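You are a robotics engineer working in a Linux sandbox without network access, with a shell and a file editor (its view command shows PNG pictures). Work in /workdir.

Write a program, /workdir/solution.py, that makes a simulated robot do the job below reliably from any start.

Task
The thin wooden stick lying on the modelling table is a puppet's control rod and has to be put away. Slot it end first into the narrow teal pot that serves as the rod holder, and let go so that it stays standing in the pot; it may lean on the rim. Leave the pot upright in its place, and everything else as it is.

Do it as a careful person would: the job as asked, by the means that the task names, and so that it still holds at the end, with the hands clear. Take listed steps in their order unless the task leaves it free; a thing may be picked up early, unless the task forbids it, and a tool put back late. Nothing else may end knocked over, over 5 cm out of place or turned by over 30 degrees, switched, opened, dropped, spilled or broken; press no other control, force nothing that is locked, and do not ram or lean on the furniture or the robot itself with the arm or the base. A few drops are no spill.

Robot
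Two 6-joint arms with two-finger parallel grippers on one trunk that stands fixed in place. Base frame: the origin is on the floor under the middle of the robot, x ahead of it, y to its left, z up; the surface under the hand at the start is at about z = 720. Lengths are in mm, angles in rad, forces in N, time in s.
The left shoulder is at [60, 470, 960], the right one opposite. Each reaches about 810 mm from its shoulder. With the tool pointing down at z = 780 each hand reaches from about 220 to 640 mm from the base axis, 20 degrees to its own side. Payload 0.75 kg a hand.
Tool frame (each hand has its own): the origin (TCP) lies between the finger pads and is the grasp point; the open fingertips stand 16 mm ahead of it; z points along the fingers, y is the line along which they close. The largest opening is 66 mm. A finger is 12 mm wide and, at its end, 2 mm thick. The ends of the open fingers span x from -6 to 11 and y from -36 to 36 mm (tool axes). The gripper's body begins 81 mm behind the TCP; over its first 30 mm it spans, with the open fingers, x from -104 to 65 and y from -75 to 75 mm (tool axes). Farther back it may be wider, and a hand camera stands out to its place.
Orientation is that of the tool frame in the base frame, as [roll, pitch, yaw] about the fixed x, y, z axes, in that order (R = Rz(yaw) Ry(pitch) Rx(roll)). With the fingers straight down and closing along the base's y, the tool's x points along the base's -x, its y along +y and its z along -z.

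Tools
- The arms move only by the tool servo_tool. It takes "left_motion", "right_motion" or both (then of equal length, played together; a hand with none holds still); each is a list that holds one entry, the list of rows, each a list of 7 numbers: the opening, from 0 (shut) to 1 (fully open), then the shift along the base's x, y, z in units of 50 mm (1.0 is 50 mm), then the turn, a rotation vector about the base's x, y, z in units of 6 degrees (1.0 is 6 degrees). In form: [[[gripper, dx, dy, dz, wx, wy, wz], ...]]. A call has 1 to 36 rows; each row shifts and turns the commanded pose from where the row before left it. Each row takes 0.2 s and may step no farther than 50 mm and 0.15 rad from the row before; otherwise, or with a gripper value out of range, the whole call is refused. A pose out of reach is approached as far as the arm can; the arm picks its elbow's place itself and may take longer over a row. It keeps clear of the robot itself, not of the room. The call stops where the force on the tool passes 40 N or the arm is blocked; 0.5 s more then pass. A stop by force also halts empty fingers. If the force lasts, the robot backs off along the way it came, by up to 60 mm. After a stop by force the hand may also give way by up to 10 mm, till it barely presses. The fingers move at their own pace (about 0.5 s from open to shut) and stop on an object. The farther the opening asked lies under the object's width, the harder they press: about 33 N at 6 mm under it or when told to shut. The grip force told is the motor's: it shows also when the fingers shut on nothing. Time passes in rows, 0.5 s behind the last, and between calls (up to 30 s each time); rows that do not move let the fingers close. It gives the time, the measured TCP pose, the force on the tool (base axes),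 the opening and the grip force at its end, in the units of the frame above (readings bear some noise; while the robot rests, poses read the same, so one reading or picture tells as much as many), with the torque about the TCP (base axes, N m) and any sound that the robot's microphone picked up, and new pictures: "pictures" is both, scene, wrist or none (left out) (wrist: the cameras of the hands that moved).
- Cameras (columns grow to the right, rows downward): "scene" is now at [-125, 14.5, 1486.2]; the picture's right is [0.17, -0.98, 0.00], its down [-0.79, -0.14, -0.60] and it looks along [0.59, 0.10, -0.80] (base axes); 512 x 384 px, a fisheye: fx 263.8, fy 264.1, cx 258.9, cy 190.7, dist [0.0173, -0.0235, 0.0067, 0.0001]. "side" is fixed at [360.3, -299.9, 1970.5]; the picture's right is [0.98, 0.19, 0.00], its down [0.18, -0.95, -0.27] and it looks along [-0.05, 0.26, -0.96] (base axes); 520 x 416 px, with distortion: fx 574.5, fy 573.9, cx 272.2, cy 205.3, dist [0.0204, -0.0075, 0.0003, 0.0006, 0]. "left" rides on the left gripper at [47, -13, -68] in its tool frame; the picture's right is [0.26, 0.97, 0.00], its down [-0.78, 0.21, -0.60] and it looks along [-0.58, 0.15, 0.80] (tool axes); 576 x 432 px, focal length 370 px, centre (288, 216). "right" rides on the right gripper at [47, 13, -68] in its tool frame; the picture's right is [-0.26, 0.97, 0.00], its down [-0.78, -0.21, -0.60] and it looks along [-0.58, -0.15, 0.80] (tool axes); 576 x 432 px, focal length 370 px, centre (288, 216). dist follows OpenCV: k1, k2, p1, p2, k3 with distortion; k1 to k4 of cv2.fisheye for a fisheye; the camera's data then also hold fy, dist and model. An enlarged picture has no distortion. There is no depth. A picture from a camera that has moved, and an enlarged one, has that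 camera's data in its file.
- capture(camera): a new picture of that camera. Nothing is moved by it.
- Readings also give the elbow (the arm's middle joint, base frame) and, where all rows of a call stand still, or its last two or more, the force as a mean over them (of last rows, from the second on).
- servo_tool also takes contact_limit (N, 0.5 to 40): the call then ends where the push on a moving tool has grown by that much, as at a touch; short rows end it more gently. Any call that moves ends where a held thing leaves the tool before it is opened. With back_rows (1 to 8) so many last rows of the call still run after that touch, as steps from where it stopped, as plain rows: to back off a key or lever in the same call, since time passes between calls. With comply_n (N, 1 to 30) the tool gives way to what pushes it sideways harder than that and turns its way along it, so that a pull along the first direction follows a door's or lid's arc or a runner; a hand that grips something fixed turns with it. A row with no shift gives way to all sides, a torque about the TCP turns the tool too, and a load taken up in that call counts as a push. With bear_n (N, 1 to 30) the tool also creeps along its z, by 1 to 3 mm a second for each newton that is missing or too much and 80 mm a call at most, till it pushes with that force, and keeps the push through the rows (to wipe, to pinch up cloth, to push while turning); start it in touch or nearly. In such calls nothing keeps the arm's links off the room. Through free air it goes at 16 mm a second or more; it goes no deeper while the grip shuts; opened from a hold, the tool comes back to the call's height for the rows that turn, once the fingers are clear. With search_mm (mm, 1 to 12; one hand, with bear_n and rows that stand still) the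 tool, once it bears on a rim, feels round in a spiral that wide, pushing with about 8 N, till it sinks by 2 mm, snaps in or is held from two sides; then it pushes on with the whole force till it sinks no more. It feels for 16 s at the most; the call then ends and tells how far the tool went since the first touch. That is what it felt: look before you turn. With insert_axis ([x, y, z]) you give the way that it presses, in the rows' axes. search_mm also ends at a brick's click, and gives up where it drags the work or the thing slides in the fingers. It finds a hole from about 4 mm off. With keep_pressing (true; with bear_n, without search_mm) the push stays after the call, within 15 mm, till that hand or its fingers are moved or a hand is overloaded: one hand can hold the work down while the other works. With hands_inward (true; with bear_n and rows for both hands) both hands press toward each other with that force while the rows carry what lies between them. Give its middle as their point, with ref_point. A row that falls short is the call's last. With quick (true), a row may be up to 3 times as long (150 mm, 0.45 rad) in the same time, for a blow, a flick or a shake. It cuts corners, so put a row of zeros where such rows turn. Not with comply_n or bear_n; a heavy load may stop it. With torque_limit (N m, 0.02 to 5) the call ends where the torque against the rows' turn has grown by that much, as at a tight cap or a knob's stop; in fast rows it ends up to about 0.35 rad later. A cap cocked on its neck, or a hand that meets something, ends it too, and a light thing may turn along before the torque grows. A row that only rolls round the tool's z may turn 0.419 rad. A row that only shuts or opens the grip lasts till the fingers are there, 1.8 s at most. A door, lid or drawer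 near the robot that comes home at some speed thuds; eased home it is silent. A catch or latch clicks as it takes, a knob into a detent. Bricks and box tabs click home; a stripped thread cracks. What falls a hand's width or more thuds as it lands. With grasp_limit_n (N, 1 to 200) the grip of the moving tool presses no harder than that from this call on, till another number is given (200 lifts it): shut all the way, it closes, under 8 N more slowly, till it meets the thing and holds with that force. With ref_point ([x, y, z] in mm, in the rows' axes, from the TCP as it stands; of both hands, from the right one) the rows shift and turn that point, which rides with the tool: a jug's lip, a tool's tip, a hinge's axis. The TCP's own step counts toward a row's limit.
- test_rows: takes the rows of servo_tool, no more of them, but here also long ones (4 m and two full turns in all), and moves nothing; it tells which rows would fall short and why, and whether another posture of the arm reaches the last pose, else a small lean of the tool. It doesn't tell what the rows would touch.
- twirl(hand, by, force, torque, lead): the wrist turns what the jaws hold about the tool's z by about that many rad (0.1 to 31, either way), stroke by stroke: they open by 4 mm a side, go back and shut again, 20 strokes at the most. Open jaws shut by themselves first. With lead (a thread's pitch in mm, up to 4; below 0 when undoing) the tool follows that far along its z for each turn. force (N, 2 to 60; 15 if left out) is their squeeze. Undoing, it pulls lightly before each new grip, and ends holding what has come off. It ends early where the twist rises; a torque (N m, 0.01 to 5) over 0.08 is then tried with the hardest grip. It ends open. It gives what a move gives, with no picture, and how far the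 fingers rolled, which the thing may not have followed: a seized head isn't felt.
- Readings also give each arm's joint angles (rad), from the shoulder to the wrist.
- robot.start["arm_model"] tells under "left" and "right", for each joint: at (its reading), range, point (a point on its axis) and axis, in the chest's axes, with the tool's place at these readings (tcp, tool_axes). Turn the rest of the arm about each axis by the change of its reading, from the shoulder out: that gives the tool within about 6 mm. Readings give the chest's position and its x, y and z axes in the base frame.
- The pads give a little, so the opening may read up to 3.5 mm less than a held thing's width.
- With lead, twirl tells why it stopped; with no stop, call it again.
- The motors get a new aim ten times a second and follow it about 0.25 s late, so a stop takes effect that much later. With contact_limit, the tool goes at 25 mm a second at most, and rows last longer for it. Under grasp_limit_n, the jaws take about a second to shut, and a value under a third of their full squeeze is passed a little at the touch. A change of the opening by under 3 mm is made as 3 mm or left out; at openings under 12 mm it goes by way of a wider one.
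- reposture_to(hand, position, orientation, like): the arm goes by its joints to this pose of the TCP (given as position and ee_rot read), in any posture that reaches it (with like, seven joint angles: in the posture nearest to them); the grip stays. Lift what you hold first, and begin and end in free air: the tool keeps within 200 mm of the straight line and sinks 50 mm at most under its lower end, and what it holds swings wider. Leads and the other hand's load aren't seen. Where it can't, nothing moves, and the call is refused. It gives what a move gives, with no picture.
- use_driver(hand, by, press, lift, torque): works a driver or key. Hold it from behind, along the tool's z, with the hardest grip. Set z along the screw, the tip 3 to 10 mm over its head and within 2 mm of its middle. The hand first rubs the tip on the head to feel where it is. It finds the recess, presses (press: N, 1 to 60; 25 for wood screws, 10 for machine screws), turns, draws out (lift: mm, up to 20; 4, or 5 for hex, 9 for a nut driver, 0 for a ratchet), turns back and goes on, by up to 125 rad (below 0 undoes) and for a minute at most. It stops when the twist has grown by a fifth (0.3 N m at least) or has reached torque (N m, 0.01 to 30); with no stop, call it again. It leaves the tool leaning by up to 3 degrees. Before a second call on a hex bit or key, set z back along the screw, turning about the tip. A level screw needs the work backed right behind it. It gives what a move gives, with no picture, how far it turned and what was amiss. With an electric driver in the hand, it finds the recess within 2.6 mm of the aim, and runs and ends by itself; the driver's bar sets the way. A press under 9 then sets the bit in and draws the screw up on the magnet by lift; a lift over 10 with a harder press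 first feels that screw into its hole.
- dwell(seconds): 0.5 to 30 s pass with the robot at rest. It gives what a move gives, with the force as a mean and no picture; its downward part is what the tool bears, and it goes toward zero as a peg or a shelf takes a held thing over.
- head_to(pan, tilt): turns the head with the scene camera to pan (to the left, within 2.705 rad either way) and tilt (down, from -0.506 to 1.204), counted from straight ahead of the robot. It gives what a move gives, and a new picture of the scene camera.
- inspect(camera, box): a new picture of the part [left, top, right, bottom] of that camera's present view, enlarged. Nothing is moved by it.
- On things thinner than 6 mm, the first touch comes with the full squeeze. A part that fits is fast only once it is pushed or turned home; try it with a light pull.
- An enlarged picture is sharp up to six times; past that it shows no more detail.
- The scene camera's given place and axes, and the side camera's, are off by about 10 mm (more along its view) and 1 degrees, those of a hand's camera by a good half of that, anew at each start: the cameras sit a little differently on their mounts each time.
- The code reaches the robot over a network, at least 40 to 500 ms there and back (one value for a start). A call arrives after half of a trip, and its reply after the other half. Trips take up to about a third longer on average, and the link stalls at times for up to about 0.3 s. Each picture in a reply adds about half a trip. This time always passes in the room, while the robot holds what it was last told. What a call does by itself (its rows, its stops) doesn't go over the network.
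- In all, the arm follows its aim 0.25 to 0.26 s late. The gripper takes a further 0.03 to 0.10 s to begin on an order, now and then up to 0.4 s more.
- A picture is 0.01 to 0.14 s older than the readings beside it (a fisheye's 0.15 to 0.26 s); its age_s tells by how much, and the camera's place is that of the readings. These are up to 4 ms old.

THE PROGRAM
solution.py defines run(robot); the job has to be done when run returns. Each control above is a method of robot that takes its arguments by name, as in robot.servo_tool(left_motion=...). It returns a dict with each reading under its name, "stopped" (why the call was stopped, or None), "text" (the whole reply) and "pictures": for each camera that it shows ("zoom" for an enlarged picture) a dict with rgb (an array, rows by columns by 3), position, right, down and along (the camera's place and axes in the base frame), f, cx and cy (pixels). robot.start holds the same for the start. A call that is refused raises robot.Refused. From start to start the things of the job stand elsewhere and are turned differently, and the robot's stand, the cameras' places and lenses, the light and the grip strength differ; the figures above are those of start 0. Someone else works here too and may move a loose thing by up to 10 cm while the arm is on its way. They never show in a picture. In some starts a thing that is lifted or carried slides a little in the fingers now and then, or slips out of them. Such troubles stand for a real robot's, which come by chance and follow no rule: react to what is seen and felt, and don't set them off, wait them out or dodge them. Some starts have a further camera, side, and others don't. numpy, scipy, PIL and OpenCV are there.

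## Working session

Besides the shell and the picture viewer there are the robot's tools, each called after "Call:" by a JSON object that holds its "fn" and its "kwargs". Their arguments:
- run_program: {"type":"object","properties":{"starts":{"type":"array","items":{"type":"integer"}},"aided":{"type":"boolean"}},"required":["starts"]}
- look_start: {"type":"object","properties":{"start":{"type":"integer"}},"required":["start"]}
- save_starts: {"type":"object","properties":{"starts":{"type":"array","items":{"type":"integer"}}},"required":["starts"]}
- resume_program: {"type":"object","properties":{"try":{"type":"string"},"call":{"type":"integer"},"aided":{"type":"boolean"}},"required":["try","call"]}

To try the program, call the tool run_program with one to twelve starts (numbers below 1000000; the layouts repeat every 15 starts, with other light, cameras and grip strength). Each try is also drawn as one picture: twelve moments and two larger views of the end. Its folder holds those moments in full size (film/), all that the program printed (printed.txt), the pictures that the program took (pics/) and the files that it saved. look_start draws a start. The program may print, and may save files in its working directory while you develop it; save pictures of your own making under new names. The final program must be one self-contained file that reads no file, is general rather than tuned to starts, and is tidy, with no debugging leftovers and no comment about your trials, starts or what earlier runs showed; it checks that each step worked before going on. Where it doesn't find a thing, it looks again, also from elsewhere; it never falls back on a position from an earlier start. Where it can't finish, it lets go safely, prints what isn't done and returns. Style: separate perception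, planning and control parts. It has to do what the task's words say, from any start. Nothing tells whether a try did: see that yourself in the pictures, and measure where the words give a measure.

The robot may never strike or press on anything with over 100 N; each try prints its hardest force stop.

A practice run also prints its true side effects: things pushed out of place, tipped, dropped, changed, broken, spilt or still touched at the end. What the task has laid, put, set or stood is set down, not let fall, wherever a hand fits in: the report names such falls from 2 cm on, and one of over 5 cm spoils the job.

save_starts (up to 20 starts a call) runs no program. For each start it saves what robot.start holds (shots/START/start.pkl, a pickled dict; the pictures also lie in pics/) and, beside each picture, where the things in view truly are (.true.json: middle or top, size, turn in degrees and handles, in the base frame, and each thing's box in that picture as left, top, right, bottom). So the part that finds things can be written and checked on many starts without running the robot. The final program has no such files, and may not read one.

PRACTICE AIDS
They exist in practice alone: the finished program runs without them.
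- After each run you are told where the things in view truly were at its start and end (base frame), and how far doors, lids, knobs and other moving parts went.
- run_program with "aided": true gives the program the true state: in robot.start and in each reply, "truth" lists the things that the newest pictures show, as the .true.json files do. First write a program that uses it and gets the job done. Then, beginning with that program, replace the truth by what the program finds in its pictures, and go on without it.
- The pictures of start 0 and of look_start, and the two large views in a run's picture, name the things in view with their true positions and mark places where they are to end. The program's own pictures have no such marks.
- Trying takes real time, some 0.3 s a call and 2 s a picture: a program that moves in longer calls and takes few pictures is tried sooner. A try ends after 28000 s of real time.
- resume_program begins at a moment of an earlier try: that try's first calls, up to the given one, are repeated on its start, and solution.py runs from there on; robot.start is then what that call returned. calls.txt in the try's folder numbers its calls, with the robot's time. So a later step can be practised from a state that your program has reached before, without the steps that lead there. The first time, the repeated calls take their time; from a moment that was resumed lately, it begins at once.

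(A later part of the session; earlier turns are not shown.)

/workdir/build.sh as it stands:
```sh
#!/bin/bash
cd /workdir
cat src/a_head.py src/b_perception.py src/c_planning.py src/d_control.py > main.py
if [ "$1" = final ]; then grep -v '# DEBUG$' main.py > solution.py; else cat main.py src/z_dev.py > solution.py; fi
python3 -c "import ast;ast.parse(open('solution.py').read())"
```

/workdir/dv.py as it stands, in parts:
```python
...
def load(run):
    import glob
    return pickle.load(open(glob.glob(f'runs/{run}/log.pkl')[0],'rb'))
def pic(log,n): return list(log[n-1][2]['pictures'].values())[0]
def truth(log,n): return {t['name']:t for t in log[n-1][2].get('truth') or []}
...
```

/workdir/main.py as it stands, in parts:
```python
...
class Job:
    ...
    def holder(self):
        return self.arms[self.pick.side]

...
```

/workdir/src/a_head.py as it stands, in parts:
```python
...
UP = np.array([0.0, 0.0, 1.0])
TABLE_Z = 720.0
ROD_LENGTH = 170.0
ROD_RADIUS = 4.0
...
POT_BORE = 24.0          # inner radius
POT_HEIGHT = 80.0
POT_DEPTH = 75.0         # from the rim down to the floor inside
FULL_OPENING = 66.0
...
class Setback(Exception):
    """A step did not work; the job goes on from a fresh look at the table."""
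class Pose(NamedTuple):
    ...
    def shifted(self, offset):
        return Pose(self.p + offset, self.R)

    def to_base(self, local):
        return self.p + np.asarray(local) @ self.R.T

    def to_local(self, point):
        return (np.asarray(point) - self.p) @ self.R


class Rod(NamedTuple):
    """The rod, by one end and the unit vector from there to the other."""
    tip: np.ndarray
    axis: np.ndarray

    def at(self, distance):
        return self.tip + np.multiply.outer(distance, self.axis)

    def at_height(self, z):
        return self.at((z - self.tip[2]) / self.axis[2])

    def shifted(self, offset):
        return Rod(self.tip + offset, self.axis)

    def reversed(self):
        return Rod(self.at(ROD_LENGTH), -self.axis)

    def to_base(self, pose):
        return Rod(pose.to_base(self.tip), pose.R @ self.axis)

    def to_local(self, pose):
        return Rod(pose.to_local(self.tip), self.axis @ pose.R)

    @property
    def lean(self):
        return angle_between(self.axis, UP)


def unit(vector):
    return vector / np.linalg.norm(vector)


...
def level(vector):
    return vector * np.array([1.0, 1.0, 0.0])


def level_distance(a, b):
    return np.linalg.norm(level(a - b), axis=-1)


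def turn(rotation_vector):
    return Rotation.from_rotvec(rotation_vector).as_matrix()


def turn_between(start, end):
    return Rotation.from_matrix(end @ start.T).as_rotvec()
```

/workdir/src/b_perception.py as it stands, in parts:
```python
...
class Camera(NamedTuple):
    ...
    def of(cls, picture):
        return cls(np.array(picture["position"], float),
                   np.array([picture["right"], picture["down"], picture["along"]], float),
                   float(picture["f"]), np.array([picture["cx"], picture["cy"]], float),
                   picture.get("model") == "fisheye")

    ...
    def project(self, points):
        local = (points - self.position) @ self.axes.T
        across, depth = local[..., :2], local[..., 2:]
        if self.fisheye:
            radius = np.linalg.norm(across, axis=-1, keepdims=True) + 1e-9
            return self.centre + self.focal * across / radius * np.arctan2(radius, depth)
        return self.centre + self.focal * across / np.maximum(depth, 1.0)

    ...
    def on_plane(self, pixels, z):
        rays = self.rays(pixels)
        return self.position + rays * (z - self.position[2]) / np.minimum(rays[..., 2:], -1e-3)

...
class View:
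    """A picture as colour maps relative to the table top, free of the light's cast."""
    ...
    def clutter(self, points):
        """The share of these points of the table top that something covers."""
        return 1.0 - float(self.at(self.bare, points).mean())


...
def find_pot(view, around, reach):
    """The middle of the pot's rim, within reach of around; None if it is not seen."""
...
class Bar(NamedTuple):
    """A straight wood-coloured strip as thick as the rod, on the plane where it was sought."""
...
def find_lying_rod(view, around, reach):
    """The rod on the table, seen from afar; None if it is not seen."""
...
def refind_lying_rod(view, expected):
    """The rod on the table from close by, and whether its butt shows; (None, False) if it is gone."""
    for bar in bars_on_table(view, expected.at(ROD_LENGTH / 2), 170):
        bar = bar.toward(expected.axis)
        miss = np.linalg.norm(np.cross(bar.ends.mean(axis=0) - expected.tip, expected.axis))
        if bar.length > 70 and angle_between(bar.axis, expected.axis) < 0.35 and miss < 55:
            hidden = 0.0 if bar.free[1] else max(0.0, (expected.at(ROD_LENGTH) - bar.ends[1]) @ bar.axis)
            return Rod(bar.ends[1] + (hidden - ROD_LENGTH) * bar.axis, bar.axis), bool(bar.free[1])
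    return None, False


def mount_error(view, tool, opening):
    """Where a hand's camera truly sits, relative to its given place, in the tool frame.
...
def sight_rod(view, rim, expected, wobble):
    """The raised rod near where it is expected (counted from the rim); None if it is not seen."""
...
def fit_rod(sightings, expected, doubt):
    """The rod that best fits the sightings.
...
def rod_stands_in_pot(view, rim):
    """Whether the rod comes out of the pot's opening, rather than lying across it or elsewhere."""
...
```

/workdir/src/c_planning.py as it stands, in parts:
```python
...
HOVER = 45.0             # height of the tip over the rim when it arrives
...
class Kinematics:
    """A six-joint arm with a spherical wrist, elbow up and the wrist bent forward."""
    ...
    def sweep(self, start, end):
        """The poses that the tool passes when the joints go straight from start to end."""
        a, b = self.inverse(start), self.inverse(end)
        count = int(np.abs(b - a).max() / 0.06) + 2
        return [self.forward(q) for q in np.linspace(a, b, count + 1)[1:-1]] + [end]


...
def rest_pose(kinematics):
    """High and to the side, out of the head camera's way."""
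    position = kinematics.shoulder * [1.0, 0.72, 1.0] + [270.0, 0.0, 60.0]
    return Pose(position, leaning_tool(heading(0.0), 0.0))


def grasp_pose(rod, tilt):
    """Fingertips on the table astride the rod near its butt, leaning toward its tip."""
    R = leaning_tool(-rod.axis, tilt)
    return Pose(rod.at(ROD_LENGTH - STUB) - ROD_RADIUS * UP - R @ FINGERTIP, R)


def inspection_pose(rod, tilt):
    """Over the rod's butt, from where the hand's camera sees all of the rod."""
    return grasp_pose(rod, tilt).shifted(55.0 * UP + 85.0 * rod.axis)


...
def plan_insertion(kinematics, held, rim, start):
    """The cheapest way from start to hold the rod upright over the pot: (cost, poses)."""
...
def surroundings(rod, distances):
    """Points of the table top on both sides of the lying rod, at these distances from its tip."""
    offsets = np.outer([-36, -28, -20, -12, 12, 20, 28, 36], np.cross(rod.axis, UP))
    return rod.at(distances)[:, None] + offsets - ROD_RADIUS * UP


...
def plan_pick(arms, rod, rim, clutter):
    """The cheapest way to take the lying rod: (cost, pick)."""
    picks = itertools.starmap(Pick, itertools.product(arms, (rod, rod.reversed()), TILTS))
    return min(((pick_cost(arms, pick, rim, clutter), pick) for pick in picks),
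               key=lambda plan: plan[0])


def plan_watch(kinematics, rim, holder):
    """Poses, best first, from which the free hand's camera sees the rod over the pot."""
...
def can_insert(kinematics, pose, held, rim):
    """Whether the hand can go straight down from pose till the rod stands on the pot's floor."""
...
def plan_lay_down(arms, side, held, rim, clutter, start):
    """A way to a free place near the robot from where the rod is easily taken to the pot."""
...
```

```bash
cd /workdir && cat > src/d_control.py <<'EOF'


# ---------------------------------------------------------------------------
# Control
# ---------------------------------------------------------------------------

ROW_SHIFT, ROW_TURN = 50.0, np.radians(6)    # the units of servo_tool's rows
MAX_ROWS = 36
OPEN, HALF_OPEN, SHUT = 1.0, 0.5, 0.0
HEAD_WOBBLE, HAND_WOBBLE = 0.015, 0.07       # how far the cameras' given axes may be off
ATTEMPTS = 8

# Parts of the table for the head to look at, the whole of it first: x, y and radius.
HEAD_SPOTS = [(480, 0, 380), (400, -150, 240), (400, 150, 240), (620, -150, 240),
              (620, 150, 240), (480, -480, 320), (480, 480, 320), (220, 0, 320)]
HAND_SPOTS = [(560, 0), (400, 0)]


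class Arm:
    """One arm with its gripper and camera. Moves are reckoned from the pose that it reads."""

    def __init__(self, robot, side):
        self.robot, self.side = robot, side
        self.kinematics = Kinematics(robot.start, side)
        self.reading = robot.start
        self.opening = OPEN
        self.mount_errors = []
        self._view(robot.start["pictures"][side], self.pose.p)

    @property
    def pose(self):
        return Pose(np.array(self.reading[f"{self.side}_position"], float),
                    Rotation.from_euler("xyz", self.reading[f"{self.side}_ee_rot"]).as_matrix())

    @property
    def width(self):
        return self.reading[f"{self.side}_grip_width"]

    @property
    def holding(self):
        return self.opening == SHUT and ROD_RADIUS * 0.75 < self.width < ROD_RADIUS * 3

    def _play(self, steps):
        rows = [[self.opening, *map(float, step)] for step in steps]
        carrying = self.holding
        for first in range(0, len(rows), MAX_ROWS):
            motion = {f"{self.side}_motion": [rows[first:first + MAX_ROWS]]}
            self.reading = self.robot.servo_tool(pictures="none", **motion)
            if carrying and not self.holding:
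                raise Setback("the rod has slipped out of the fingers")
            if self.reading["stopped"]:
                raise Setback(f"the {self.side} arm {self.reading['stopped']}")

    def follow(self, poses, pace=1.0):
        steps = []
        for last, pose in zip([self.pose] + poses, poses):
            shift, twist = pose.p - last.p, turn_between(last.R, pose.R)
            count = int(max(np.linalg.norm(shift) / 35, np.linalg.norm(twist) / 0.11) / pace) + 1
            steps += [np.append(shift / ROW_SHIFT, twist / ROW_TURN) / count] * count
        self._play(steps)

    def shift(self, offset, pace=0.4):
        self.follow([self.pose.shifted(offset)], pace)

    def travel(self, pose):
        self.follow(self.kinematics.sweep(self.pose, pose))

    def settle(self, pose, tolerance):
        """Go to a nearby pose, making up for what the joints' friction holds back."""
        for _ in range(4):
            self.follow([pose], 0.5)
            if np.linalg.norm(self.pose.p - pose.p) < tolerance:
                break

    def feel_down(self, drop, step=3.0, steer=lambda: 0.0):
        """Go on downward in short steps till the tool just touches; False if it sinks by drop."""
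        lowest, held_back = self.pose.p[2] - drop, 0.0
        while self.pose.p[2] > lowest + step / 2:
            before = self.pose.p[2]
            self.shift(steer() - step * UP)
            sunk = before - self.pose.p[2]
            held_back = held_back + step - sunk if sunk < 0.7 * step else 0.0
            if held_back > 1.3 * step:
                # This takes the push off; the joints' friction keeps the tool where it is.
                self.shift((held_back + 3) * UP)
                return True
        return False

    def grip(self, opening):
        self.opening = opening
        self._play([np.zeros(6)] * 3)

    def rest(self):
        """Take the empty hand up and out of the way."""
        rest = rest_pose(self.kinematics)
        if np.linalg.norm(self.pose.p - rest.p) > 30:
            if self.pose.p[2] < TABLE_Z + 220:
                self.shift((TABLE_Z + 240 - self.pose.p[2]) * UP, 1.0)
            self.opening = OPEN
            self.travel(rest)

    def look(self, around):
        return self._view(self.robot.capture(camera=self.side)["pictures"][self.side], around)

    def _view(self, picture, around):
        """A picture of the hand's camera, whose place is checked against the open fingers."""
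        view = View(picture, around)
        error = mount_error(view, self.pose, self.width) if self.width > FULL_OPENING - 3 else None
        if error is not None:
            self.mount_errors.append(error)
        if self.mount_errors:
            view.camera = view.camera.shifted(self.pose.R @ np.median(self.mount_errors, axis=0))
        return view


class Head:
    def __init__(self, robot):
        self.robot = robot
        self.picture = robot.start["pictures"]["scene"]

    def face(self, point):
        sight = point - self.picture["position"]
        tilt = min(np.arctan2(-sight[2], np.hypot(*sight[:2])), 1.2)
        reply = self.robot.head_to(pan=float(np.arctan2(sight[1], sight[0])), tilt=float(tilt))
        self.picture = reply["pictures"]["scene"]

    def look(self, point, radius):
        """An enlarged picture of all within radius of point."""
        camera = Camera.of(self.picture)
        half = camera.focal * np.arctan2(radius, np.linalg.norm(point - camera.position))
        centre = np.clip(camera.project(point), half, self.picture["rgb"].shape[1::-1] - half)
        box = [int(edge) for edge in (*(centre - half), *(centre + half))]
        return View(self.robot.inspect(camera="scene", box=box)["pictures"]["zoom"], point)


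class Job:
    def __init__(self, robot):
        self.head = Head(robot)
        self.arms = {side: Arm(robot, side) for side in ("left", "right")}
        self.models = {side: arm.kinematics for side, arm in self.arms.items()}
        self.overview = None     # the table as the head saw it, with the hands out of the way
        self.rim = None          # the middle of the pot's rim
        self.holder = self.arms["right"]
        self.held = None         # the rod in the frame of the holder's tool

    def other(self, arm):
        return self.arms["left" if arm.side == "right" else "right"]

    @property
    def watcher(self):
        return self.other(self.holder)

    @property
    def rod(self):
        """The held rod, counted from the middle of the rim."""
        return self.held.to_base(self.holder.pose).shifted(-self.rim)

    # Looking

    def vantages(self):
        """Views of the table, from the head and then from the hands, each with its middle."""
        for x, y, radius in HEAD_SPOTS:
            spot = np.array([x, y, TABLE_Z])
            if (x, y, radius) == HEAD_SPOTS[0] and self.overview:
                yield self.overview, spot
                continue
            self.head.face(spot)
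            yield self.head.look(spot, radius), spot
        for (x, y), arm in itertools.product(HAND_SPOTS, self.arms.values()):
            spot = np.array([x, y, TABLE_Z])
            for pose in plan_watch(arm.kinematics, spot + POT_HEIGHT * UP, self.other(arm).pose)[:1]:
                arm.travel(pose)
                view = arm.look(spot)
                arm.rest()
                seen = None if self.rim is None else find_pot(view, self.rim, 160)
                if seen is not None:
                    view.camera = view.camera.shifted(self.rim - seen)
                yield view, spot

    def search(self, finder, name):
        for view, spot in self.vantages():
            found = finder(view, spot, 450)
            if found is not None:
                return found
        raise Setback(f"the {name} is not to be seen")

    def track_pot(self):
        """Look closely at the pot; gives the view and the rim as it has it (None if not seen)."""
        view = self.head.look(self.rim + 60 * UP, 180)
        seen = find_pot(view, self.rim, 160)
        if seen is not None:
            self.rim = view.camera.on_plane(view.camera.project(seen), TABLE_Z + POT_HEIGHT)
        return view, seen

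    def survey(self):
        """Look at the table with the hands out of the way; True if the rod stands in the pot."""
        self.clear_hands()
        self.overview = self.rim = None
        self.overview, _ = next(self.vantages())
        self.rim = self.search(find_pot, "pot")
        view, seen = self.track_pot()
        return seen is not None and rod_stands_in_pot(view, seen)

    def watcher_sighting(self):
        view = self.watcher.look(self.rim)
        seen = find_pot(view, self.rim, 160)
        return None if seen is None else sight_rod(view, seen, self.rod, HAND_WOBBLE)

    def measure(self, doubt):
        """See rod and pot together, and from that correct how the rod lies in the hand."""
        view, seen = self.track_pot()
        from_head = None if seen is None else sight_rod(view, seen, self.rod, HEAD_WOBBLE)
        from_hand = self.watcher_sighting()
        if from_hand is None:
            for pose in plan_watch(self.watcher.kinematics, self.rim, self.holder.pose)[::4][:3]:
                self.watcher.travel(pose)
                from_hand = self.watcher_sighting()
                if from_hand:
                    break
        sightings = [sighting for sighting in (from_head, from_hand) if sighting]
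        if not sightings:
            raise Setback("the rod is not to be seen over the pot")
        rod = fit_rod(sightings, self.rod, doubt)
        print("measure", [(s.bar.free * 1).tolist() + [round(s.bar.length)] for s in sightings], "tip", rod.tip.round(), "axis", rod.axis, "change", (rod.tip - self.rod.tip).round(), "rim", self.rim.round()[:2])  # DEBUG
        if len(sightings) < 2: print("ONE VIEW", from_head is not None)  # DEBUG
        self.held = rod.shifted(self.rim).to_local(self.holder.pose)

    # Taking the rod

    def inspect_rod(self, rod, tilt):
        """Bring the holder's camera over the lying rod; gives the rod as that camera has it."""
        arm = self.holder
        arm.travel(inspection_pose(rod, tilt).shifted(100 * UP))
        for _ in range(3):
            arm.settle(inspection_pose(rod, tilt), 12)
            seen, butt_shows = refind_lying_rod(arm.look(rod.at(100.0)), rod)
            if seen is None:
                raise Setback("the rod is not where it was")
            moved = np.linalg.norm(seen.butt - rod.butt)
            print("inspect", butt_shows, seen.butt, seen.axis, moved)  # DEBUG
            rod = seen if butt_shows else seen.shifted(30 * seen.axis)
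            if butt_shows and moved < 40:
                return rod
        raise Setback("the rod's end is not to be seen")

    def take(self):
        """Grip the rod near its butt and lift it."""
        rod = self.search(find_lying_rod, "rod")
        cost, (side, rod, tilt) = plan_pick(self.models, rod, self.rim, self.overview.clutter)
        if cost == np.inf:
            raise Setback("no hand can get at the rod")
        print("pick", round(cost, 1), side, rod, np.degrees(tilt))  # DEBUG
        arm = self.holder = self.arms[side]
        rod = self.inspect_rod(rod, tilt)
        arm.opening = HALF_OPEN
        arm.settle(grasp_pose(rod, tilt).shifted(28 * UP), 6)
        seen, _ = refind_lying_rod(arm.look(rod.at(100.0)), rod)
        if seen is None or np.linalg.norm(seen.butt - rod.butt) > 25:
            raise Setback("the rod is not where it was")
        print("hover", seen.butt, seen.axis)  # DEBUG
        grasp = grasp_pose(seen, tilt)
        arm.settle(grasp.shifted(12 * UP), 4)
        arm.feel_down(35)
        self.held = seen.to_local(grasp.shifted(seen.axis * ((arm.pose.p - grasp.p) @ seen.axis)))
        arm.grip(SHUT)
        if not arm.holding:
            raise Setback("the fingers have missed the rod")
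        print("gripped", arm.pose.p - grasp.p, arm.width)  # DEBUG
        arm.shift(80 * UP)

    # Standing it in the pot

    def carry(self):
        """Bring the rod upright over the pot, and the other hand's camera to where it sees both."""
        for _ in range(3):
            aim = self.rim
            plan = plan_insertion(self.holder.kinematics, self.held, aim, self.holder.pose)
            if plan is None:
                raise Setback("the pot is out of reach with this grip")
            self.holder.follow(plan[1])
            self.track_pot()
            if level_distance(aim, self.rim) < 25:
                break
        for pose in plan_watch(self.watcher.kinematics, self.rim, self.holder.pose)[:1]:
            self.watcher.travel(pose)

    def line_up(self):
        """Bring the tip over the middle of the opening; False if the pot has been moved."""
        aim = self.rim
        for _ in range(8):
            self.measure(20.0)
            if level_distance(aim, self.rim) > 25:
                return False
            rod, R = self.rod, self.holder.pose.R
            off = np.linalg.norm(level(rod.tip))
            if off < 6 and rod.lean < 0.12 and rod.tip[2] > 20:
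                return True
            if rod.lean > 0.08:
                R = turn(0.75 * np.cross(rod.axis, UP)) @ R
            height = HOVER if off > 20 or rod.lean > 0.12 else 32
            goal = Pose(self.rim + height * UP - R @ self.held.tip, R)
            if not can_insert(self.holder.kinematics, goal, self.held, self.rim):
                raise Setback("the rod sits badly in the fingers")
            self.holder.settle(goal, 4)
        raise Setback("the rod could not be lined up with the pot")

    def centring(self):
        return -0.6 * level(self.rod.tip)

    def in_line(self):
        """Whether the rod is seen to go through the opening, clear of the rim."""
        self.measure(7.0)
        return np.linalg.norm(self.rod.at_height(0.0)) < POT_BORE - 2 * ROD_RADIUS

    def insert(self):
        """Lower the rod till it stands on the pot's floor; False if it strays or sticks."""
        arm = self.holder
        # The way down to the rim also takes up the slack, so that a touch is felt from there on.
        for _ in range(6):
            if self.rod.tip[2] > 12:
                arm.shift(self.centring() - min(self.rod.tip[2] - 9, 15.0) * UP)
        touched = False
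        for depth in (22, POT_DEPTH - 20):
            if not touched:
                if not self.in_line():
                    return False
                touched = arm.feel_down(self.rod.tip[2] + depth, 10.0, self.centring)
        if not touched and self.in_line():
            touched = arm.feel_down(self.rod.tip[2] + POT_DEPTH + 20)
        print("touched", touched, self.rod.tip)  # DEBUG
        return touched and self.in_line() and self.rod.tip[2] < 20 - POT_DEPTH

    def stand(self):
        """Stand the held rod in the pot and let go."""
        arm = self.holder
        for _ in range(3):
            self.carry()
            if self.line_up() and self.insert():
                arm.grip(OPEN)
                arm.shift(-100 * arm.pose.R[:, 2] + 20 * UP, 0.6)
                return
            print("RETRY insertion")  # DEBUG
            self.draw_out()
            self.watcher.rest()
        raise Setback("the rod did not get into the pot")

    # Going back

    def draw_out(self):
        """Lift the rod clear of the pot if it is in or near it."""
        rod = self.rod
        if rod.lean < 0.7 and rod.tip[2] < HOVER - 15 and np.linalg.norm(level(rod.tip)) < 70:
            self.holder.shift((HOVER + 15 - rod.tip[2]) * UP)

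    def lay_down(self):
        """Set the rod down, to take it afresh or to leave it; where no way is found, right below."""
        arm = self.holder
        self.draw_out()
        poses = plan_lay_down(self.models, arm.side, self.held, self.rim, self.overview.clutter,
                              arm.pose)
        if poses:
            arm.follow(poses, 0.7)
        else:
            arm.settle(arm.pose.shifted(-10 * UP), 4)
        arm.feel_down(arm.pose.p[2] - TABLE_Z + 10)
        arm.grip(HALF_OPEN)

    def clear_hands(self):
        self.watcher.rest()
        if self.holder.holding:
            self.lay_down()
        self.holder.rest()


def run(robot):
    job = Job(robot)
    for attempt in range(ATTEMPTS + 1):
        try:
            if job.survey():
                print("Done: the rod stands in the pot.")
                return
            if attempt < ATTEMPTS:
                job.take()
                job.stand()
        except (Setback, robot.Refused) as setback:
            print(f"Setback: {setback}.")
    print("Not done: the rod does not stand in the pot.")
EOF
python3 - <<'EOF'
p='/workdir/src/a_head.py';s=open(p).read()
s=s.replace('''    def reversed(self):
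        return Rod(self.at(ROD_LENGTH), -self.axis)''','''    def reversed(self):
        return Rod(self.butt, -self.axis)''')
s=s.replace('''    @property
    def lean(self):''','''    @property
    def butt(self):
        return self.at(ROD_LENGTH)

    @property
    def lean(self):''')
s=s.replace('''"""The rod, by one end and the unit vector from there to the other."""''','''"""The rod, by its tip and the unit vector from there to its other end, the butt."""''')
open(p,'w').write(s)
p='/workdir/src/b_perception.py';s=open(p).read()
s=s.replace("(expected.at(ROD_LENGTH) - bar.ends[1])","(expected.butt - bar.ends[1])")
open(p,'w').write(s)
EOF
./build.sh
cat > k11.py <<'EOF'
# offline check of perception on saved logs and starts
from dv import *
import glob
for d in sorted(glob.glob('runs/00[45]*')):
    start,log=load(d[5:]);out=[]
    zo=[i+1 for i,(n,kw,r) in enumerate(log) if n=='inspect']
    v=View(pic(log,zo[0]),np.array([480,0,720.]));t=truth(log,zo[0])
    rod=find_lying_rod(v,np.array([480,0,720.]),450);rim=find_pot(v,np.array([480,0,720.]),450)
    out+=[(rod.at(85.)-t['stirring stick']['centre']).round()[:2],round(v.clutter(surroundings(rod,np.linspace(0,170,20))),2)]
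    for n in (zo[1],zo[-1]):
        v=View(pic(log,n),rim);out.append(rod_stands_in_pot(v,find_pot(v,rim,160)))
    print(d[5:],*out)
start,log=load('005_start8')
exp=Rod(np.array([-.5,-.15,7.]),unit(np.array([-.01,.06,1])));S=[]
for n in (40,41,44,45,51,52):
    v=View(pic(log,n),np.array([507,82,800.]));r=find_pot(v,np.array([507,82,800.]),160)
    e=exp if n>50 else Rod(np.array([0,0,57. if n<42 else 45]),exp.axis)
    s=sight_rod(v,r,e,0.015 if n in(40,44,51) else .07);S.append(s)
    print(n,s.bar.free,round(s.bar.length))
print(fit_rod(S[-2:],exp,7.))
bad=S[-1]._replace(bar=Bar(np.array([[-2,-1,-2],[-2,13,228.]]),np.array([False,True])));print(fit_rod([S[-2],bad],exp,7.))
EOF
python3 k11.py
```

```text
004_start0 [-11. -15.] 0.0 False True
004_start1 [ 5. -2.] 0.0 False True
004_start2 [  9. -17.] 0.0 False True
005_start10 [ 32. -13.] 0.0 False True
005_start11 [  6. -14.] 0.0 False True
005_start12 [-5. 10.] 0.0 False True
005_start13 [13.  8.] 0.0 False True
005_start14 [ 0. 16.] 0.0 False True
005_start3 [  5. -10.] 0.0 False True
005_start4 [-11. -11.] 0.0 False True
005_start5 [-13.  -7.] 0.0 False True
005_start6 [-12.  11.] 0.0 False True
005_start7 [-4.  7.] 0.0 False True
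005_start8 [10. 12.] 0.0 False True
005_start9 [ 24. -26.] 0.0 False True
40 [ True False] 173
41 [ True False] 198
44 [ True  True] 178
45 [ True False] 184
51 [ True  True] 174
52 [ True False] 180
Rod(tip=array([-1.37, -0.86,  2.68]), axis=array([-0.03,  0.04,  1.  ]))
Rod(tip=array([-2.57, -1.64,  5.88]), axis=array([-0.04,  0.04,  1.  ]))
```

Call:
{"fn": "run_program", "kwargs": {"starts": [8,15,16,17,18,19,20,21,22,23,24,25], "aided": true}}

```text
start 8: the program ran to its end; ended at 84 s after 66 calls; force stops 0; side effects: none; picture: runs/006_start8/film.png
truly, at the start (base frame, mm): stirring stick middle [360.0, -105.0, 724.0], turned 0.0 degrees; stirrer pot middle [499.0, 68.0, 760.0], turned 11.0 degrees; clay bird whistle middle [623.0, 258.0, 757.0], turned -76.0 degrees; soft clay lump middle [378.0, 452.0, 737.0]; chintz square middle [382.0, -372.0, 721.0], its own corners [[282.0, -249.0, 721.0], [257.0, -465.0, 721.0], [476.0, -491.0, 722.0], [500.0, -274.0, 721.0]], 100% lying open
truly, at the end (base frame, mm): stirring stick middle [517.0, 60.0, 801.0], turned -169.0 degrees; stirrer pot middle [499.0, 68.0, 760.0], turned 11.0 degrees; chintz square middle [382.0, -372.0, 721.0], its own corners [[282.0, -249.0, 721.0], [257.0, -465.0, 721.0], [476.0, -491.0, 722.0], [500.0, -274.0, 721.0]], 100% lying open; soft clay lump middle [378.0, 452.0, 737.0]; clay bird whistle middle [615.0, 404.0, 757.0], turned -79.0 degrees; clay bird whistle middle [623.0, 258.0, 757.0], turned -76.0 degrees; glue bottle middle [680.0, -350.0, 780.0], turned -90.0 degrees; felt square middle [402.0, -652.0, 720.0], its own corners [[263.0, -545.0, 721.0], [292.0, -782.0, 721.0], [532.0, -755.0, 721.0], [503.0, -518.0, 721.0]],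 100% lying open; clay bird whistle middle [617.0, 558.0, 757.0], turned -81.0 degrees
Done: the rod stands in the pot.

start 15: the program ran to its end; ended at 84 s after 65 calls; force stops 0; side effects: none; picture: runs/006_start15/film.png
truly, at the start (base frame, mm): stirring stick middle [360.0, -105.0, 724.0], turned 0.0 degrees; stirrer pot middle [471.0, 123.0, 760.0], turned 99.0 degrees; clay bird whistle middle [623.0, 258.0, 757.0], turned -76.0 degrees; soft clay lump middle [378.0, 452.0, 737.0]
truly, at the end (base frame, mm): stirring stick middle [457.0, 137.0, 801.0], turned 179.0 degrees; stirrer pot middle [471.0, 123.0, 760.0], turned 99.0 degrees; chintz square middle [382.0, -372.0, 721.0], its own corners [[282.0, -249.0, 721.0], [257.0, -465.0, 721.0], [476.0, -491.0, 722.0], [500.0, -274.0, 721.0]], 100% lying open; soft clay lump middle [378.0, 452.0, 737.0]; clay bird whistle middle [615.0, 404.0, 757.0], turned -79.0 degrees; clay bird whistle middle [623.0, 258.0, 757.0], turned -76.0 degrees; glue bottle middle [680.0, -350.0, 780.0], turned -90.0 degrees; felt square middle [402.0, -652.0, 720.0], its own corners [[263.0, -545.0, 721.0], [292.0, -782.0, 721.0], [532.0, -755.0, 721.0], [503.0, -518.0, 721.0]], 100% lying open; clay bird whistle middle [617.0, 558.0, 757.0], turned -81.0 degrees
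Done: the rod stands in the pot.

start 16: the program ran to its end; ended at 92 s after 64 calls; force stops 0; side effects: none; picture: runs/006_start16/film.png
truly, at the start (base frame, mm): stirring stick middle [360.0, -105.0, 724.0], turned 0.0 degrees; stirrer pot middle [642.0, 66.0, 760.0], turned 7.0 degrees; clay bird whistle middle [623.0, 258.0, 757.0], turned -76.0 degrees; chintz square middle [382.0, -372.0, 721.0], its own corners [[282.0, -249.0, 721.0], [257.0, -465.0, 721.0], [476.0, -491.0, 722.0], [500.0, -274.0, 721.0]], 100% lying open
truly, at the end (base frame, mm): stirring stick middle [652.0, 49.0, 802.0], turned -143.0 degrees; stirrer pot middle [642.0, 66.0, 760.0], turned 7.0 degrees; chintz square middle [382.0, -372.0, 721.0], its own corners [[282.0, -249.0, 721.0], [257.0, -465.0, 721.0], [476.0, -491.0, 722.0], [500.0, -274.0, 721.0]], 100% lying open; soft clay lump middle [378.0, 452.0, 737.0]; clay bird whistle middle [615.0, 404.0, 757.0], turned -79.0 degrees; clay bird whistle middle [623.0, 258.0, 757.0], turned -76.0 degrees; glue bottle middle [680.0, -350.0, 780.0], turned -90.0 degrees; felt square middle [402.0, -652.0, 720.0], its own corners [[263.0, -545.0, 721.0], [292.0, -782.0, 721.0], [532.0, -755.0, 721.0], [503.0, -518.0, 721.0]], 100% lying open
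Done: the rod stands in the pot.

start 17: the program ran to its end; ended at 95 s after 61 calls; force stops 0; side effects: none; picture: runs/006_start17/film.png
truly, at the start (base frame, mm): stirring stick middle [360.0, -105.0, 724.0], turned 0.0 degrees; stirrer pot middle [547.0, -102.0, 760.0], turned 100.0 degrees; chintz square middle [382.0, -372.0, 721.0], its own corners [[282.0, -249.0, 721.0], [257.0, -465.0, 721.0], [476.0, -491.0, 722.0], [500.0, -274.0, 721.0]], 100% lying open; glue bottle middle [680.0, -350.0, 780.0], turned -90.0 degrees; felt square middle [402.0, -652.0, 720.0], its own corners [[263.0, -545.0, 721.0], [292.0, -782.0, 721.0], [532.0, -755.0, 721.0], [503.0, -518.0, 721.0]], 100% lying open; yarn cake middle [721.0, -600.0, 750.0], turned -103.0 degrees
truly, at the end (base frame, mm): stirring stick middle [546.0, -82.0, 801.0], turned 154.0 degrees; stirrer pot middle [547.0, -102.0, 760.0], turned 100.0 degrees; soft clay lump middle [378.0, 452.0, 737.0]; chintz square middle [382.0, -372.0, 721.0], its own corners [[282.0, -249.0, 721.0], [257.0, -465.0, 721.0], [476.0, -491.0, 722.0], [500.0, -274.0, 721.0]], 100% lying open; clay bird whistle middle [615.0, 404.0, 757.0], turned -79.0 degrees; clay bird whistle middle [623.0, 258.0, 757.0], turned -76.0 degrees; glue bottle middle [680.0, -350.0, 780.0], turned -90.0 degrees; felt square middle [402.0, -652.0, 720.0], its own corners [[263.0, -545.0, 721.0], [292.0, -782.0, 721.0], [532.0, -755.0, 721.0], [503.0, -518.0, 721.0]], 100% lying open; clay bird whistle middle [617.0, 558.0, 757.0], turned -81.0 degrees
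Done: the rod stands in the pot.

start 18: the program ran to its end; ended at 109 s after 63 calls; force stops 0; side effects: none; picture: runs/006_start18/film.png
truly, at the start (base frame, mm): stirring stick middle [360.0, -155.0, 724.0], turned 0.0 degrees; stirrer pot middle [552.0, -101.0, 760.0], turned 96.0 degrees; clay bird whistle middle [623.0, 208.0, 757.0], turned -76.0 degrees; chintz square middle [382.0, -422.0, 721.0], its own corners [[282.0, -299.0, 721.0], [257.0, -515.0, 721.0], [476.0, -541.0, 722.0], [500.0, -324.0, 721.0]], 100% lying open; soft clay lump middle [378.0, 402.0, 737.0]; clay bird whistle middle [615.0, 354.0, 757.0], turned -79.0 degrees
truly, at the end (base frame, mm): stirring stick middle [571.0, -105.0, 801.0], turned 133.0 degrees; stirrer pot middle [552.0, -101.0, 760.0], turned 96.0 degrees; soft clay lump middle [378.0, 402.0, 737.0]; chintz square middle [382.0, -422.0, 721.0], its own corners [[282.0, -299.0, 721.0], [257.0, -515.0, 721.0], [476.0, -541.0, 722.0], [500.0, -324.0, 721.0]], 100% lying open; clay bird whistle middle [615.0, 354.0, 757.0], turned -79.0 degrees; clay bird whistle middle [623.0, 208.0, 757.0], turned -76.0 degrees; clay bird whistle middle [617.0, 508.0, 757.0], turned -81.0 degrees; glue bottle middle [680.0, -400.0, 780.0], turned -90.0 degrees
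Done: the rod stands in the pot.

start 19: the program ran to its end; ended at 140 s after 98 calls; force stops 0; side effects: none; picture: runs/006_start19/film.png
truly, at the start (base frame, mm): stirring stick middle [360.0, -105.0, 724.0], turned 0.0 degrees; stirrer pot middle [548.0, 99.0, 760.0], turned -152.0 degrees; chintz square middle [382.0, -372.0, 721.0], its own corners [[282.0, -249.0, 721.0], [257.0, -465.0, 721.0], [476.0, -491.0, 722.0], [500.0, -274.0, 721.0]], 100% lying open; clay bird whistle middle [623.0, 258.0, 757.0], turned -76.0 degrees; soft clay lump middle [378.0, 452.0, 737.0]; glue bottle middle [680.0, -350.0, 780.0], turned -90.0 degrees; clay bird whistle middle [615.0, 404.0, 757.0], turned -79.0 degrees; puppet pony middle [750.0, -63.0, 775.0], turned -90.0 degrees
truly, at the end (base frame, mm): stirring stick middle [538.0, 115.0, 801.0], turned 8.0 degrees; stirrer pot middle [548.0, 99.0, 760.0], turned -152.0 degrees; soft clay lump middle [378.0, 452.0, 737.0]; chintz square middle [382.0, -372.0, 721.0], its own corners [[282.0, -249.0, 721.0], [257.0, -465.0, 721.0], [476.0, -491.0, 722.0], [500.0, -274.0, 721.0]], 100% lying open; clay bird whistle middle [615.0, 404.0, 757.0], turned -79.0 degrees; clay bird whistle middle [623.0, 258.0, 757.0], turned -76.0 degrees; clay bird whistle middle [617.0, 558.0, 757.0], turned -81.0 degrees; glue bottle middle [680.0, -350.0, 780.0], turned -90.0 degrees
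Setback: the rod has slipped out of the fingers.
Done: the rod stands in the pot.

start 20: the program ran to its end; ended at 99 s after 73 calls; force stops 0; side effects: none; picture: runs/006_start20/film.png
truly, at the start (base frame, mm): stirring stick middle [360.0, -105.0, 724.0], turned 0.0 degrees; stirrer pot middle [557.0, -66.0, 760.0], turned 26.0 degrees; chintz square middle [382.0, -372.0, 721.0], its own corners [[282.0, -249.0, 721.0], [257.0, -465.0, 721.0], [476.0, -491.0, 722.0], [500.0, -274.0, 721.0]], 100% lying open; glue bottle middle [680.0, -350.0, 780.0], turned -90.0 degrees
truly, at the end (base frame, mm): stirring stick middle [551.0, -48.0, 801.0], turned 150.0 degrees; stirrer pot middle [557.0, -66.0, 760.0], turned 26.0 degrees; soft clay lump middle [378.0, 452.0, 737.0]; chintz square middle [382.0, -372.0, 721.0], its own corners [[282.0, -249.0, 721.0], [257.0, -465.0, 721.0], [476.0, -491.0, 722.0], [500.0, -274.0, 721.0]], 100% lying open; clay bird whistle middle [615.0, 404.0, 757.0], turned -79.0 degrees; clay bird whistle middle [623.0, 258.0, 757.0], turned -76.0 degrees; clay bird whistle middle [617.0, 558.0, 757.0], turned -81.0 degrees; glue bottle middle [680.0, -350.0, 780.0], turned -90.0 degrees
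Setback: the rod is not where it was.
Done: the rod stands in the pot.

start 21: the program ran to its end; ended at 104 s after 72 calls; force stops 0; side effects: none; picture: runs/006_start21/film.png
truly, at the start (base frame, mm): stirring stick middle [360.0, -55.0, 724.0], turned 0.0 degrees; stirrer pot middle [457.0, -35.0, 760.0], turned 10.0 degrees; chintz square middle [382.0, -322.0, 721.0], its own corners [[282.0, -199.0, 721.0], [257.0, -415.0, 721.0], [476.0, -441.0, 722.0], [500.0, -224.0, 721.0]], 100% lying open; clay bird whistle middle [623.0, 308.0, 757.0], turned -76.0 degrees
truly, at the end (base frame, mm): stirring stick middle [466.0, -53.0, 801.0], turned -144.0 degrees; stirrer pot middle [457.0, -35.0, 760.0], turned 10.0 degrees; chintz square middle [382.0, -322.0, 721.0], its own corners [[282.0, -199.0, 721.0], [257.0, -415.0, 721.0], [476.0, -441.0, 722.0], [500.0, -224.0, 721.0]], 100% lying open; soft clay lump middle [378.0, 502.0, 737.0]; clay bird whistle middle [623.0, 308.0, 757.0], turned -76.0 degrees; felt square middle [402.0, -602.0, 720.0], its own corners [[263.0, -495.0, 721.0], [292.0, -731.0, 721.0], [532.0, -705.0, 721.0], [503.0, -468.0, 721.0]], 100% lying open; clay bird whistle middle [615.0, 454.0, 757.0], turned -79.0 degrees; glue bottle middle [680.0, -300.0, 780.0], turned -90.0 degrees
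Setback: the rod is not where it was.
Done: the rod stands in the pot.

start 22: the program ran to its end; ended at 99 s after 66 calls; force stops 0; side effects: none; picture: runs/006_start22/film.png
truly, at the start (base frame, mm): stirring stick middle [360.0, -155.0, 724.0], turned 0.0 degrees; stirrer pot middle [571.0, -136.0, 760.0], turned -158.0 degrees; chintz square middle [382.0, -422.0, 721.0], its own corners [[282.0, -299.0, 721.0], [257.0, -515.0, 721.0], [476.0, -541.0, 722.0], [500.0, -324.0, 721.0]], 100% lying open; clay bird whistle middle [623.0, 208.0, 757.0], turned -76.0 degrees; glue bottle middle [680.0, -400.0, 780.0], turned -90.0 degrees
truly, at the end (base frame, mm): stirring stick middle [552.0, -128.0, 806.0], turned 117.0 degrees; stirrer pot middle [571.0, -136.0, 760.0], turned -158.0 degrees; soft clay lump middle [378.0, 402.0, 737.0]; chintz square middle [382.0, -422.0, 721.0], its own corners [[282.0, -299.0, 721.0], [257.0, -515.0, 721.0], [476.0, -541.0, 722.0], [500.0, -324.0, 721.0]], 100% lying open; clay bird whistle middle [615.0, 354.0, 757.0], turned -79.0 degrees; clay bird whistle middle [623.0, 208.0, 757.0], turned -76.0 degrees; clay bird whistle middle [617.0, 508.0, 757.0], turned -81.0 degrees; glue bottle middle [680.0, -400.0, 780.0], turned -90.0 degrees
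Done: the rod stands in the pot.

start 23: the program ran to its end; ended at 111 s after 78 calls; force stops 0; side effects: none; picture: runs/006_start23/film.png
truly, at the start (base frame, mm): stirring stick middle [360.0, -105.0, 724.0], turned 0.0 degrees; stirrer pot middle [499.0, 68.0, 760.0], turned 11.0 degrees; clay bird whistle middle [623.0, 258.0, 757.0], turned -76.0 degrees; chintz square middle [382.0, -372.0, 721.0], its own corners [[282.0, -249.0, 721.0], [257.0, -465.0, 721.0], [476.0, -491.0, 722.0], [500.0, -274.0, 721.0]], 100% lying open; soft clay lump middle [378.0, 452.0, 737.0]
truly, at the end (base frame, mm): stirring stick middle [503.0, 87.0, 801.0], turned 90.0 degrees; stirrer pot middle [499.0, 68.0, 760.0], turned 11.0 degrees; soft clay lump middle [378.0, 452.0, 737.0]; chintz square middle [382.0, -372.0, 721.0], its own corners [[282.0, -249.0, 721.0], [257.0, -465.0, 721.0], [476.0, -491.0, 722.0], [500.0, -274.0, 721.0]], 100% lying open; clay bird whistle middle [615.0, 404.0, 757.0], turned -79.0 degrees; clay bird whistle middle [623.0, 258.0, 757.0], turned -76.0 degrees; clay bird whistle middle [617.0, 558.0, 757.0], turned -81.0 degrees; glue bottle middle [680.0, -350.0, 780.0], turned -90.0 degrees
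Setback: the rod is not where it was.
Done: the rod stands in the pot.

start 24: the program ran to its end; ended at 116 s after 83 calls; force stops 0; side effects: none; picture: runs/006_start24/film.png
truly, at the start (base frame, mm): stirring stick middle [410.0, -155.0, 724.0], turned 0.0 degrees; stirrer pot middle [612.0, 52.0, 760.0], turned -140.0 degrees; soft clay lump middle [428.0, 402.0, 737.0]; clay bird whistle middle [673.0, 208.0, 757.0], turned -76.0 degrees; clay bird whistle middle [665.0, 354.0, 757.0], turned -79.0 degrees; chintz square middle [432.0, -422.0, 721.0], its own corners [[332.0, -299.0, 721.0], [307.0, -515.0, 721.0], [526.0, -541.0, 722.0], [550.0, -324.0, 721.0]], 100% lying open
truly, at the end (base frame, mm): stirring stick middle [623.0, 36.0, 801.0], turned 148.0 degrees; stirrer pot middle [612.0, 52.0, 760.0], turned -140.0 degrees; soft clay lump middle [428.0, 402.0, 737.0]; chintz square middle [432.0, -422.0, 721.0], its own corners [[332.0, -299.0, 721.0], [307.0, -515.0, 721.0], [526.0, -541.0, 722.0], [550.0, -324.0, 721.0]], 100% lying open; clay bird whistle middle [665.0, 354.0, 757.0], turned -79.0 degrees
Setback: the rod is not where it was.
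Done: the rod stands in the pot.

start 25: the program ran to its end; ended at 81 s after 65 calls; force stops 0; side effects: none; picture: runs/006_start25/film.png
truly, at the start (base frame, mm): stirring stick middle [360.0, -105.0, 724.0], turned 0.0 degrees; stirrer pot middle [508.0, -44.0, 760.0], turned 50.0 degrees; clay bird whistle middle [623.0, 258.0, 757.0], turned -76.0 degrees; chintz square middle [382.0, -372.0, 721.0], its own corners [[282.0, -249.0, 721.0], [257.0, -465.0, 721.0], [476.0, -491.0, 722.0], [500.0, -274.0, 721.0]], 100% lying open
truly, at the end (base frame, mm): stirring stick middle [489.0, -49.0, 801.0], turned 140.0 degrees; stirrer pot middle [508.0, -44.0, 760.0], turned 50.0 degrees; soft clay lump middle [378.0, 452.0, 737.0]; chintz square middle [382.0, -372.0, 721.0], its own corners [[282.0, -249.0, 721.0], [257.0, -465.0, 721.0], [476.0, -491.0, 722.0], [500.0, -274.0, 721.0]], 100% lying open; clay bird whistle middle [615.0, 404.0, 757.0], turned -79.0 degrees; clay bird whistle middle [623.0, 258.0, 757.0], turned -76.0 degrees; glue bottle middle [680.0, -350.0, 780.0], turned -90.0 degrees; clay bird whistle middle [617.0, 558.0, 757.0], turned -81.0 degrees
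Done: the rod stands in the pot.
```

```bash
cd /workdir && grep -n -B6 -A8 'Setback' runs/006_start19/trace.txt | cut -c1-190; echo; grep -h -E '^(touched|gripped)' runs/006*/trace.txt | tr '\n' ';' | cut -c1-1500
```

```text
36-   #31 l n1 d[ 0.  0. -3.] -> [439.7, -48.2, 736.9] F[18.8, -20.9, 6.1] w33.5 
37-   #32 l n1 d[ 0.  0. -3.] -> [439.7, -48.2, 736.9] F[18.7, -20.7, 8.1] w33.5 
38-   #33 l n1 d[0. 0. 9.] -> [439.3, -48.1, 736.9] F[4.9, -4.8, 0.7] w33.1 
39-   #34 l n3 d[0. 0. 0.] -> [439.1, -47.9, 736.8] F[-6.6, 9.1, 1.6] w6.2 
40-gripped [-7.03 15.51 -0.84] 6.2
41-   #35 l n6 d[ 0.  0. 80.] -> [435.8, -44.9, 792.8] F[1.9, -2.9, -0.6] w0.0 stopped in row 6 (left hand): the held thing left the tool; the commanded pose is now the measured one
42:Setback: the rod has slipped out of the fingers.
43-   #36 l n5 d[  0.   0. 167.] -> [433.6, -43.8, 862.2] F[-5.6, 4.6, -2.6] w0.0 
44-   #37 l n28 d[-103.  382.  158.] -> [337.0, 332.4, 1037.2] F[13.1, -7.3, 4.9] w65.5 
45-   #38 head_to  | stick [433.0, -100.0, 724.0] yaw -180.0 tilt 90 z [718.0, 729.0] pot [548.0, 99.0]
46-   #39 inspect scene | stick [433.0, -100.0, 724.0] yaw -180.0 tilt 90 z [718.0, 729.0] pot [548.0, 99.0]
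47-   #40 inspect scene | stick [433.0, -100.0, 724.0] yaw -180.0 tilt 90 z [718.0, 729.0] pot [548.0, 99.0]
48-pick 2.7 right Rod(tip=array([423.39, -31.3 , 724.  ]), axis=array([ 0., -1., -0.])) 17.0
49-   #41 r n31 d[  91.   93. -128.] -> [416.8, -245.1, 892.7] F[-13.4, -5.0, 1.3] w65.9 
50-   #42 r n6 d[   7.    4. -100.] -> [429.4, -241.9, 797.1] F[3.7, 1.2, 5.7] w65.9 

gripped [-1.88 -0.57 -2.34] 6.7;touched True [ -2.91  -1.71 -75.4 ];gripped [-1.44  2.26 -0.94] 6.4;touched True [ -1.25  -0.72 -74.92];gripped [-0.39  2.78 -0.24] 6.6;touched True [  0.88   0.08 -70.3 ];gripped [-0.66  1.49 -2.24] 6.5;touched True [ -1.56   0.42 -69.69];gripped [-7.03 15.51 -0.84] 6.2;gripped [-1.62  0.8   1.76] 6.2;touched True [ -3.09  -0.24 -75.8 ];gripped [-1.15  1.27 -2.24] 6.3;touched True [  2.98   1.15 -70.04];gripped [-1.2  -0.82 -1.64] 6.2;touched True [ -2.19  -0.65 -73.13];gripped [-2.97  1.41  0.56] 6.1;touched True [ -0.16   1.72 -74.63];gripped [-1.12  0.94  1.26] 6.2;touched True [ -4.06  -0.48 -72.7 ];gripped [-0.35 -1.01  1.46] 6.3;touched True [ -0.01  -3.06 -78.6 ];gripped [-0.65  1.53 -1.84] 6.4;touched True [  0.18   0.83 -69.65];gripped [ 2.24 -1.65 -4.14] 6.7;touched True [ -2.41  -0.44 -76.7 ];
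```

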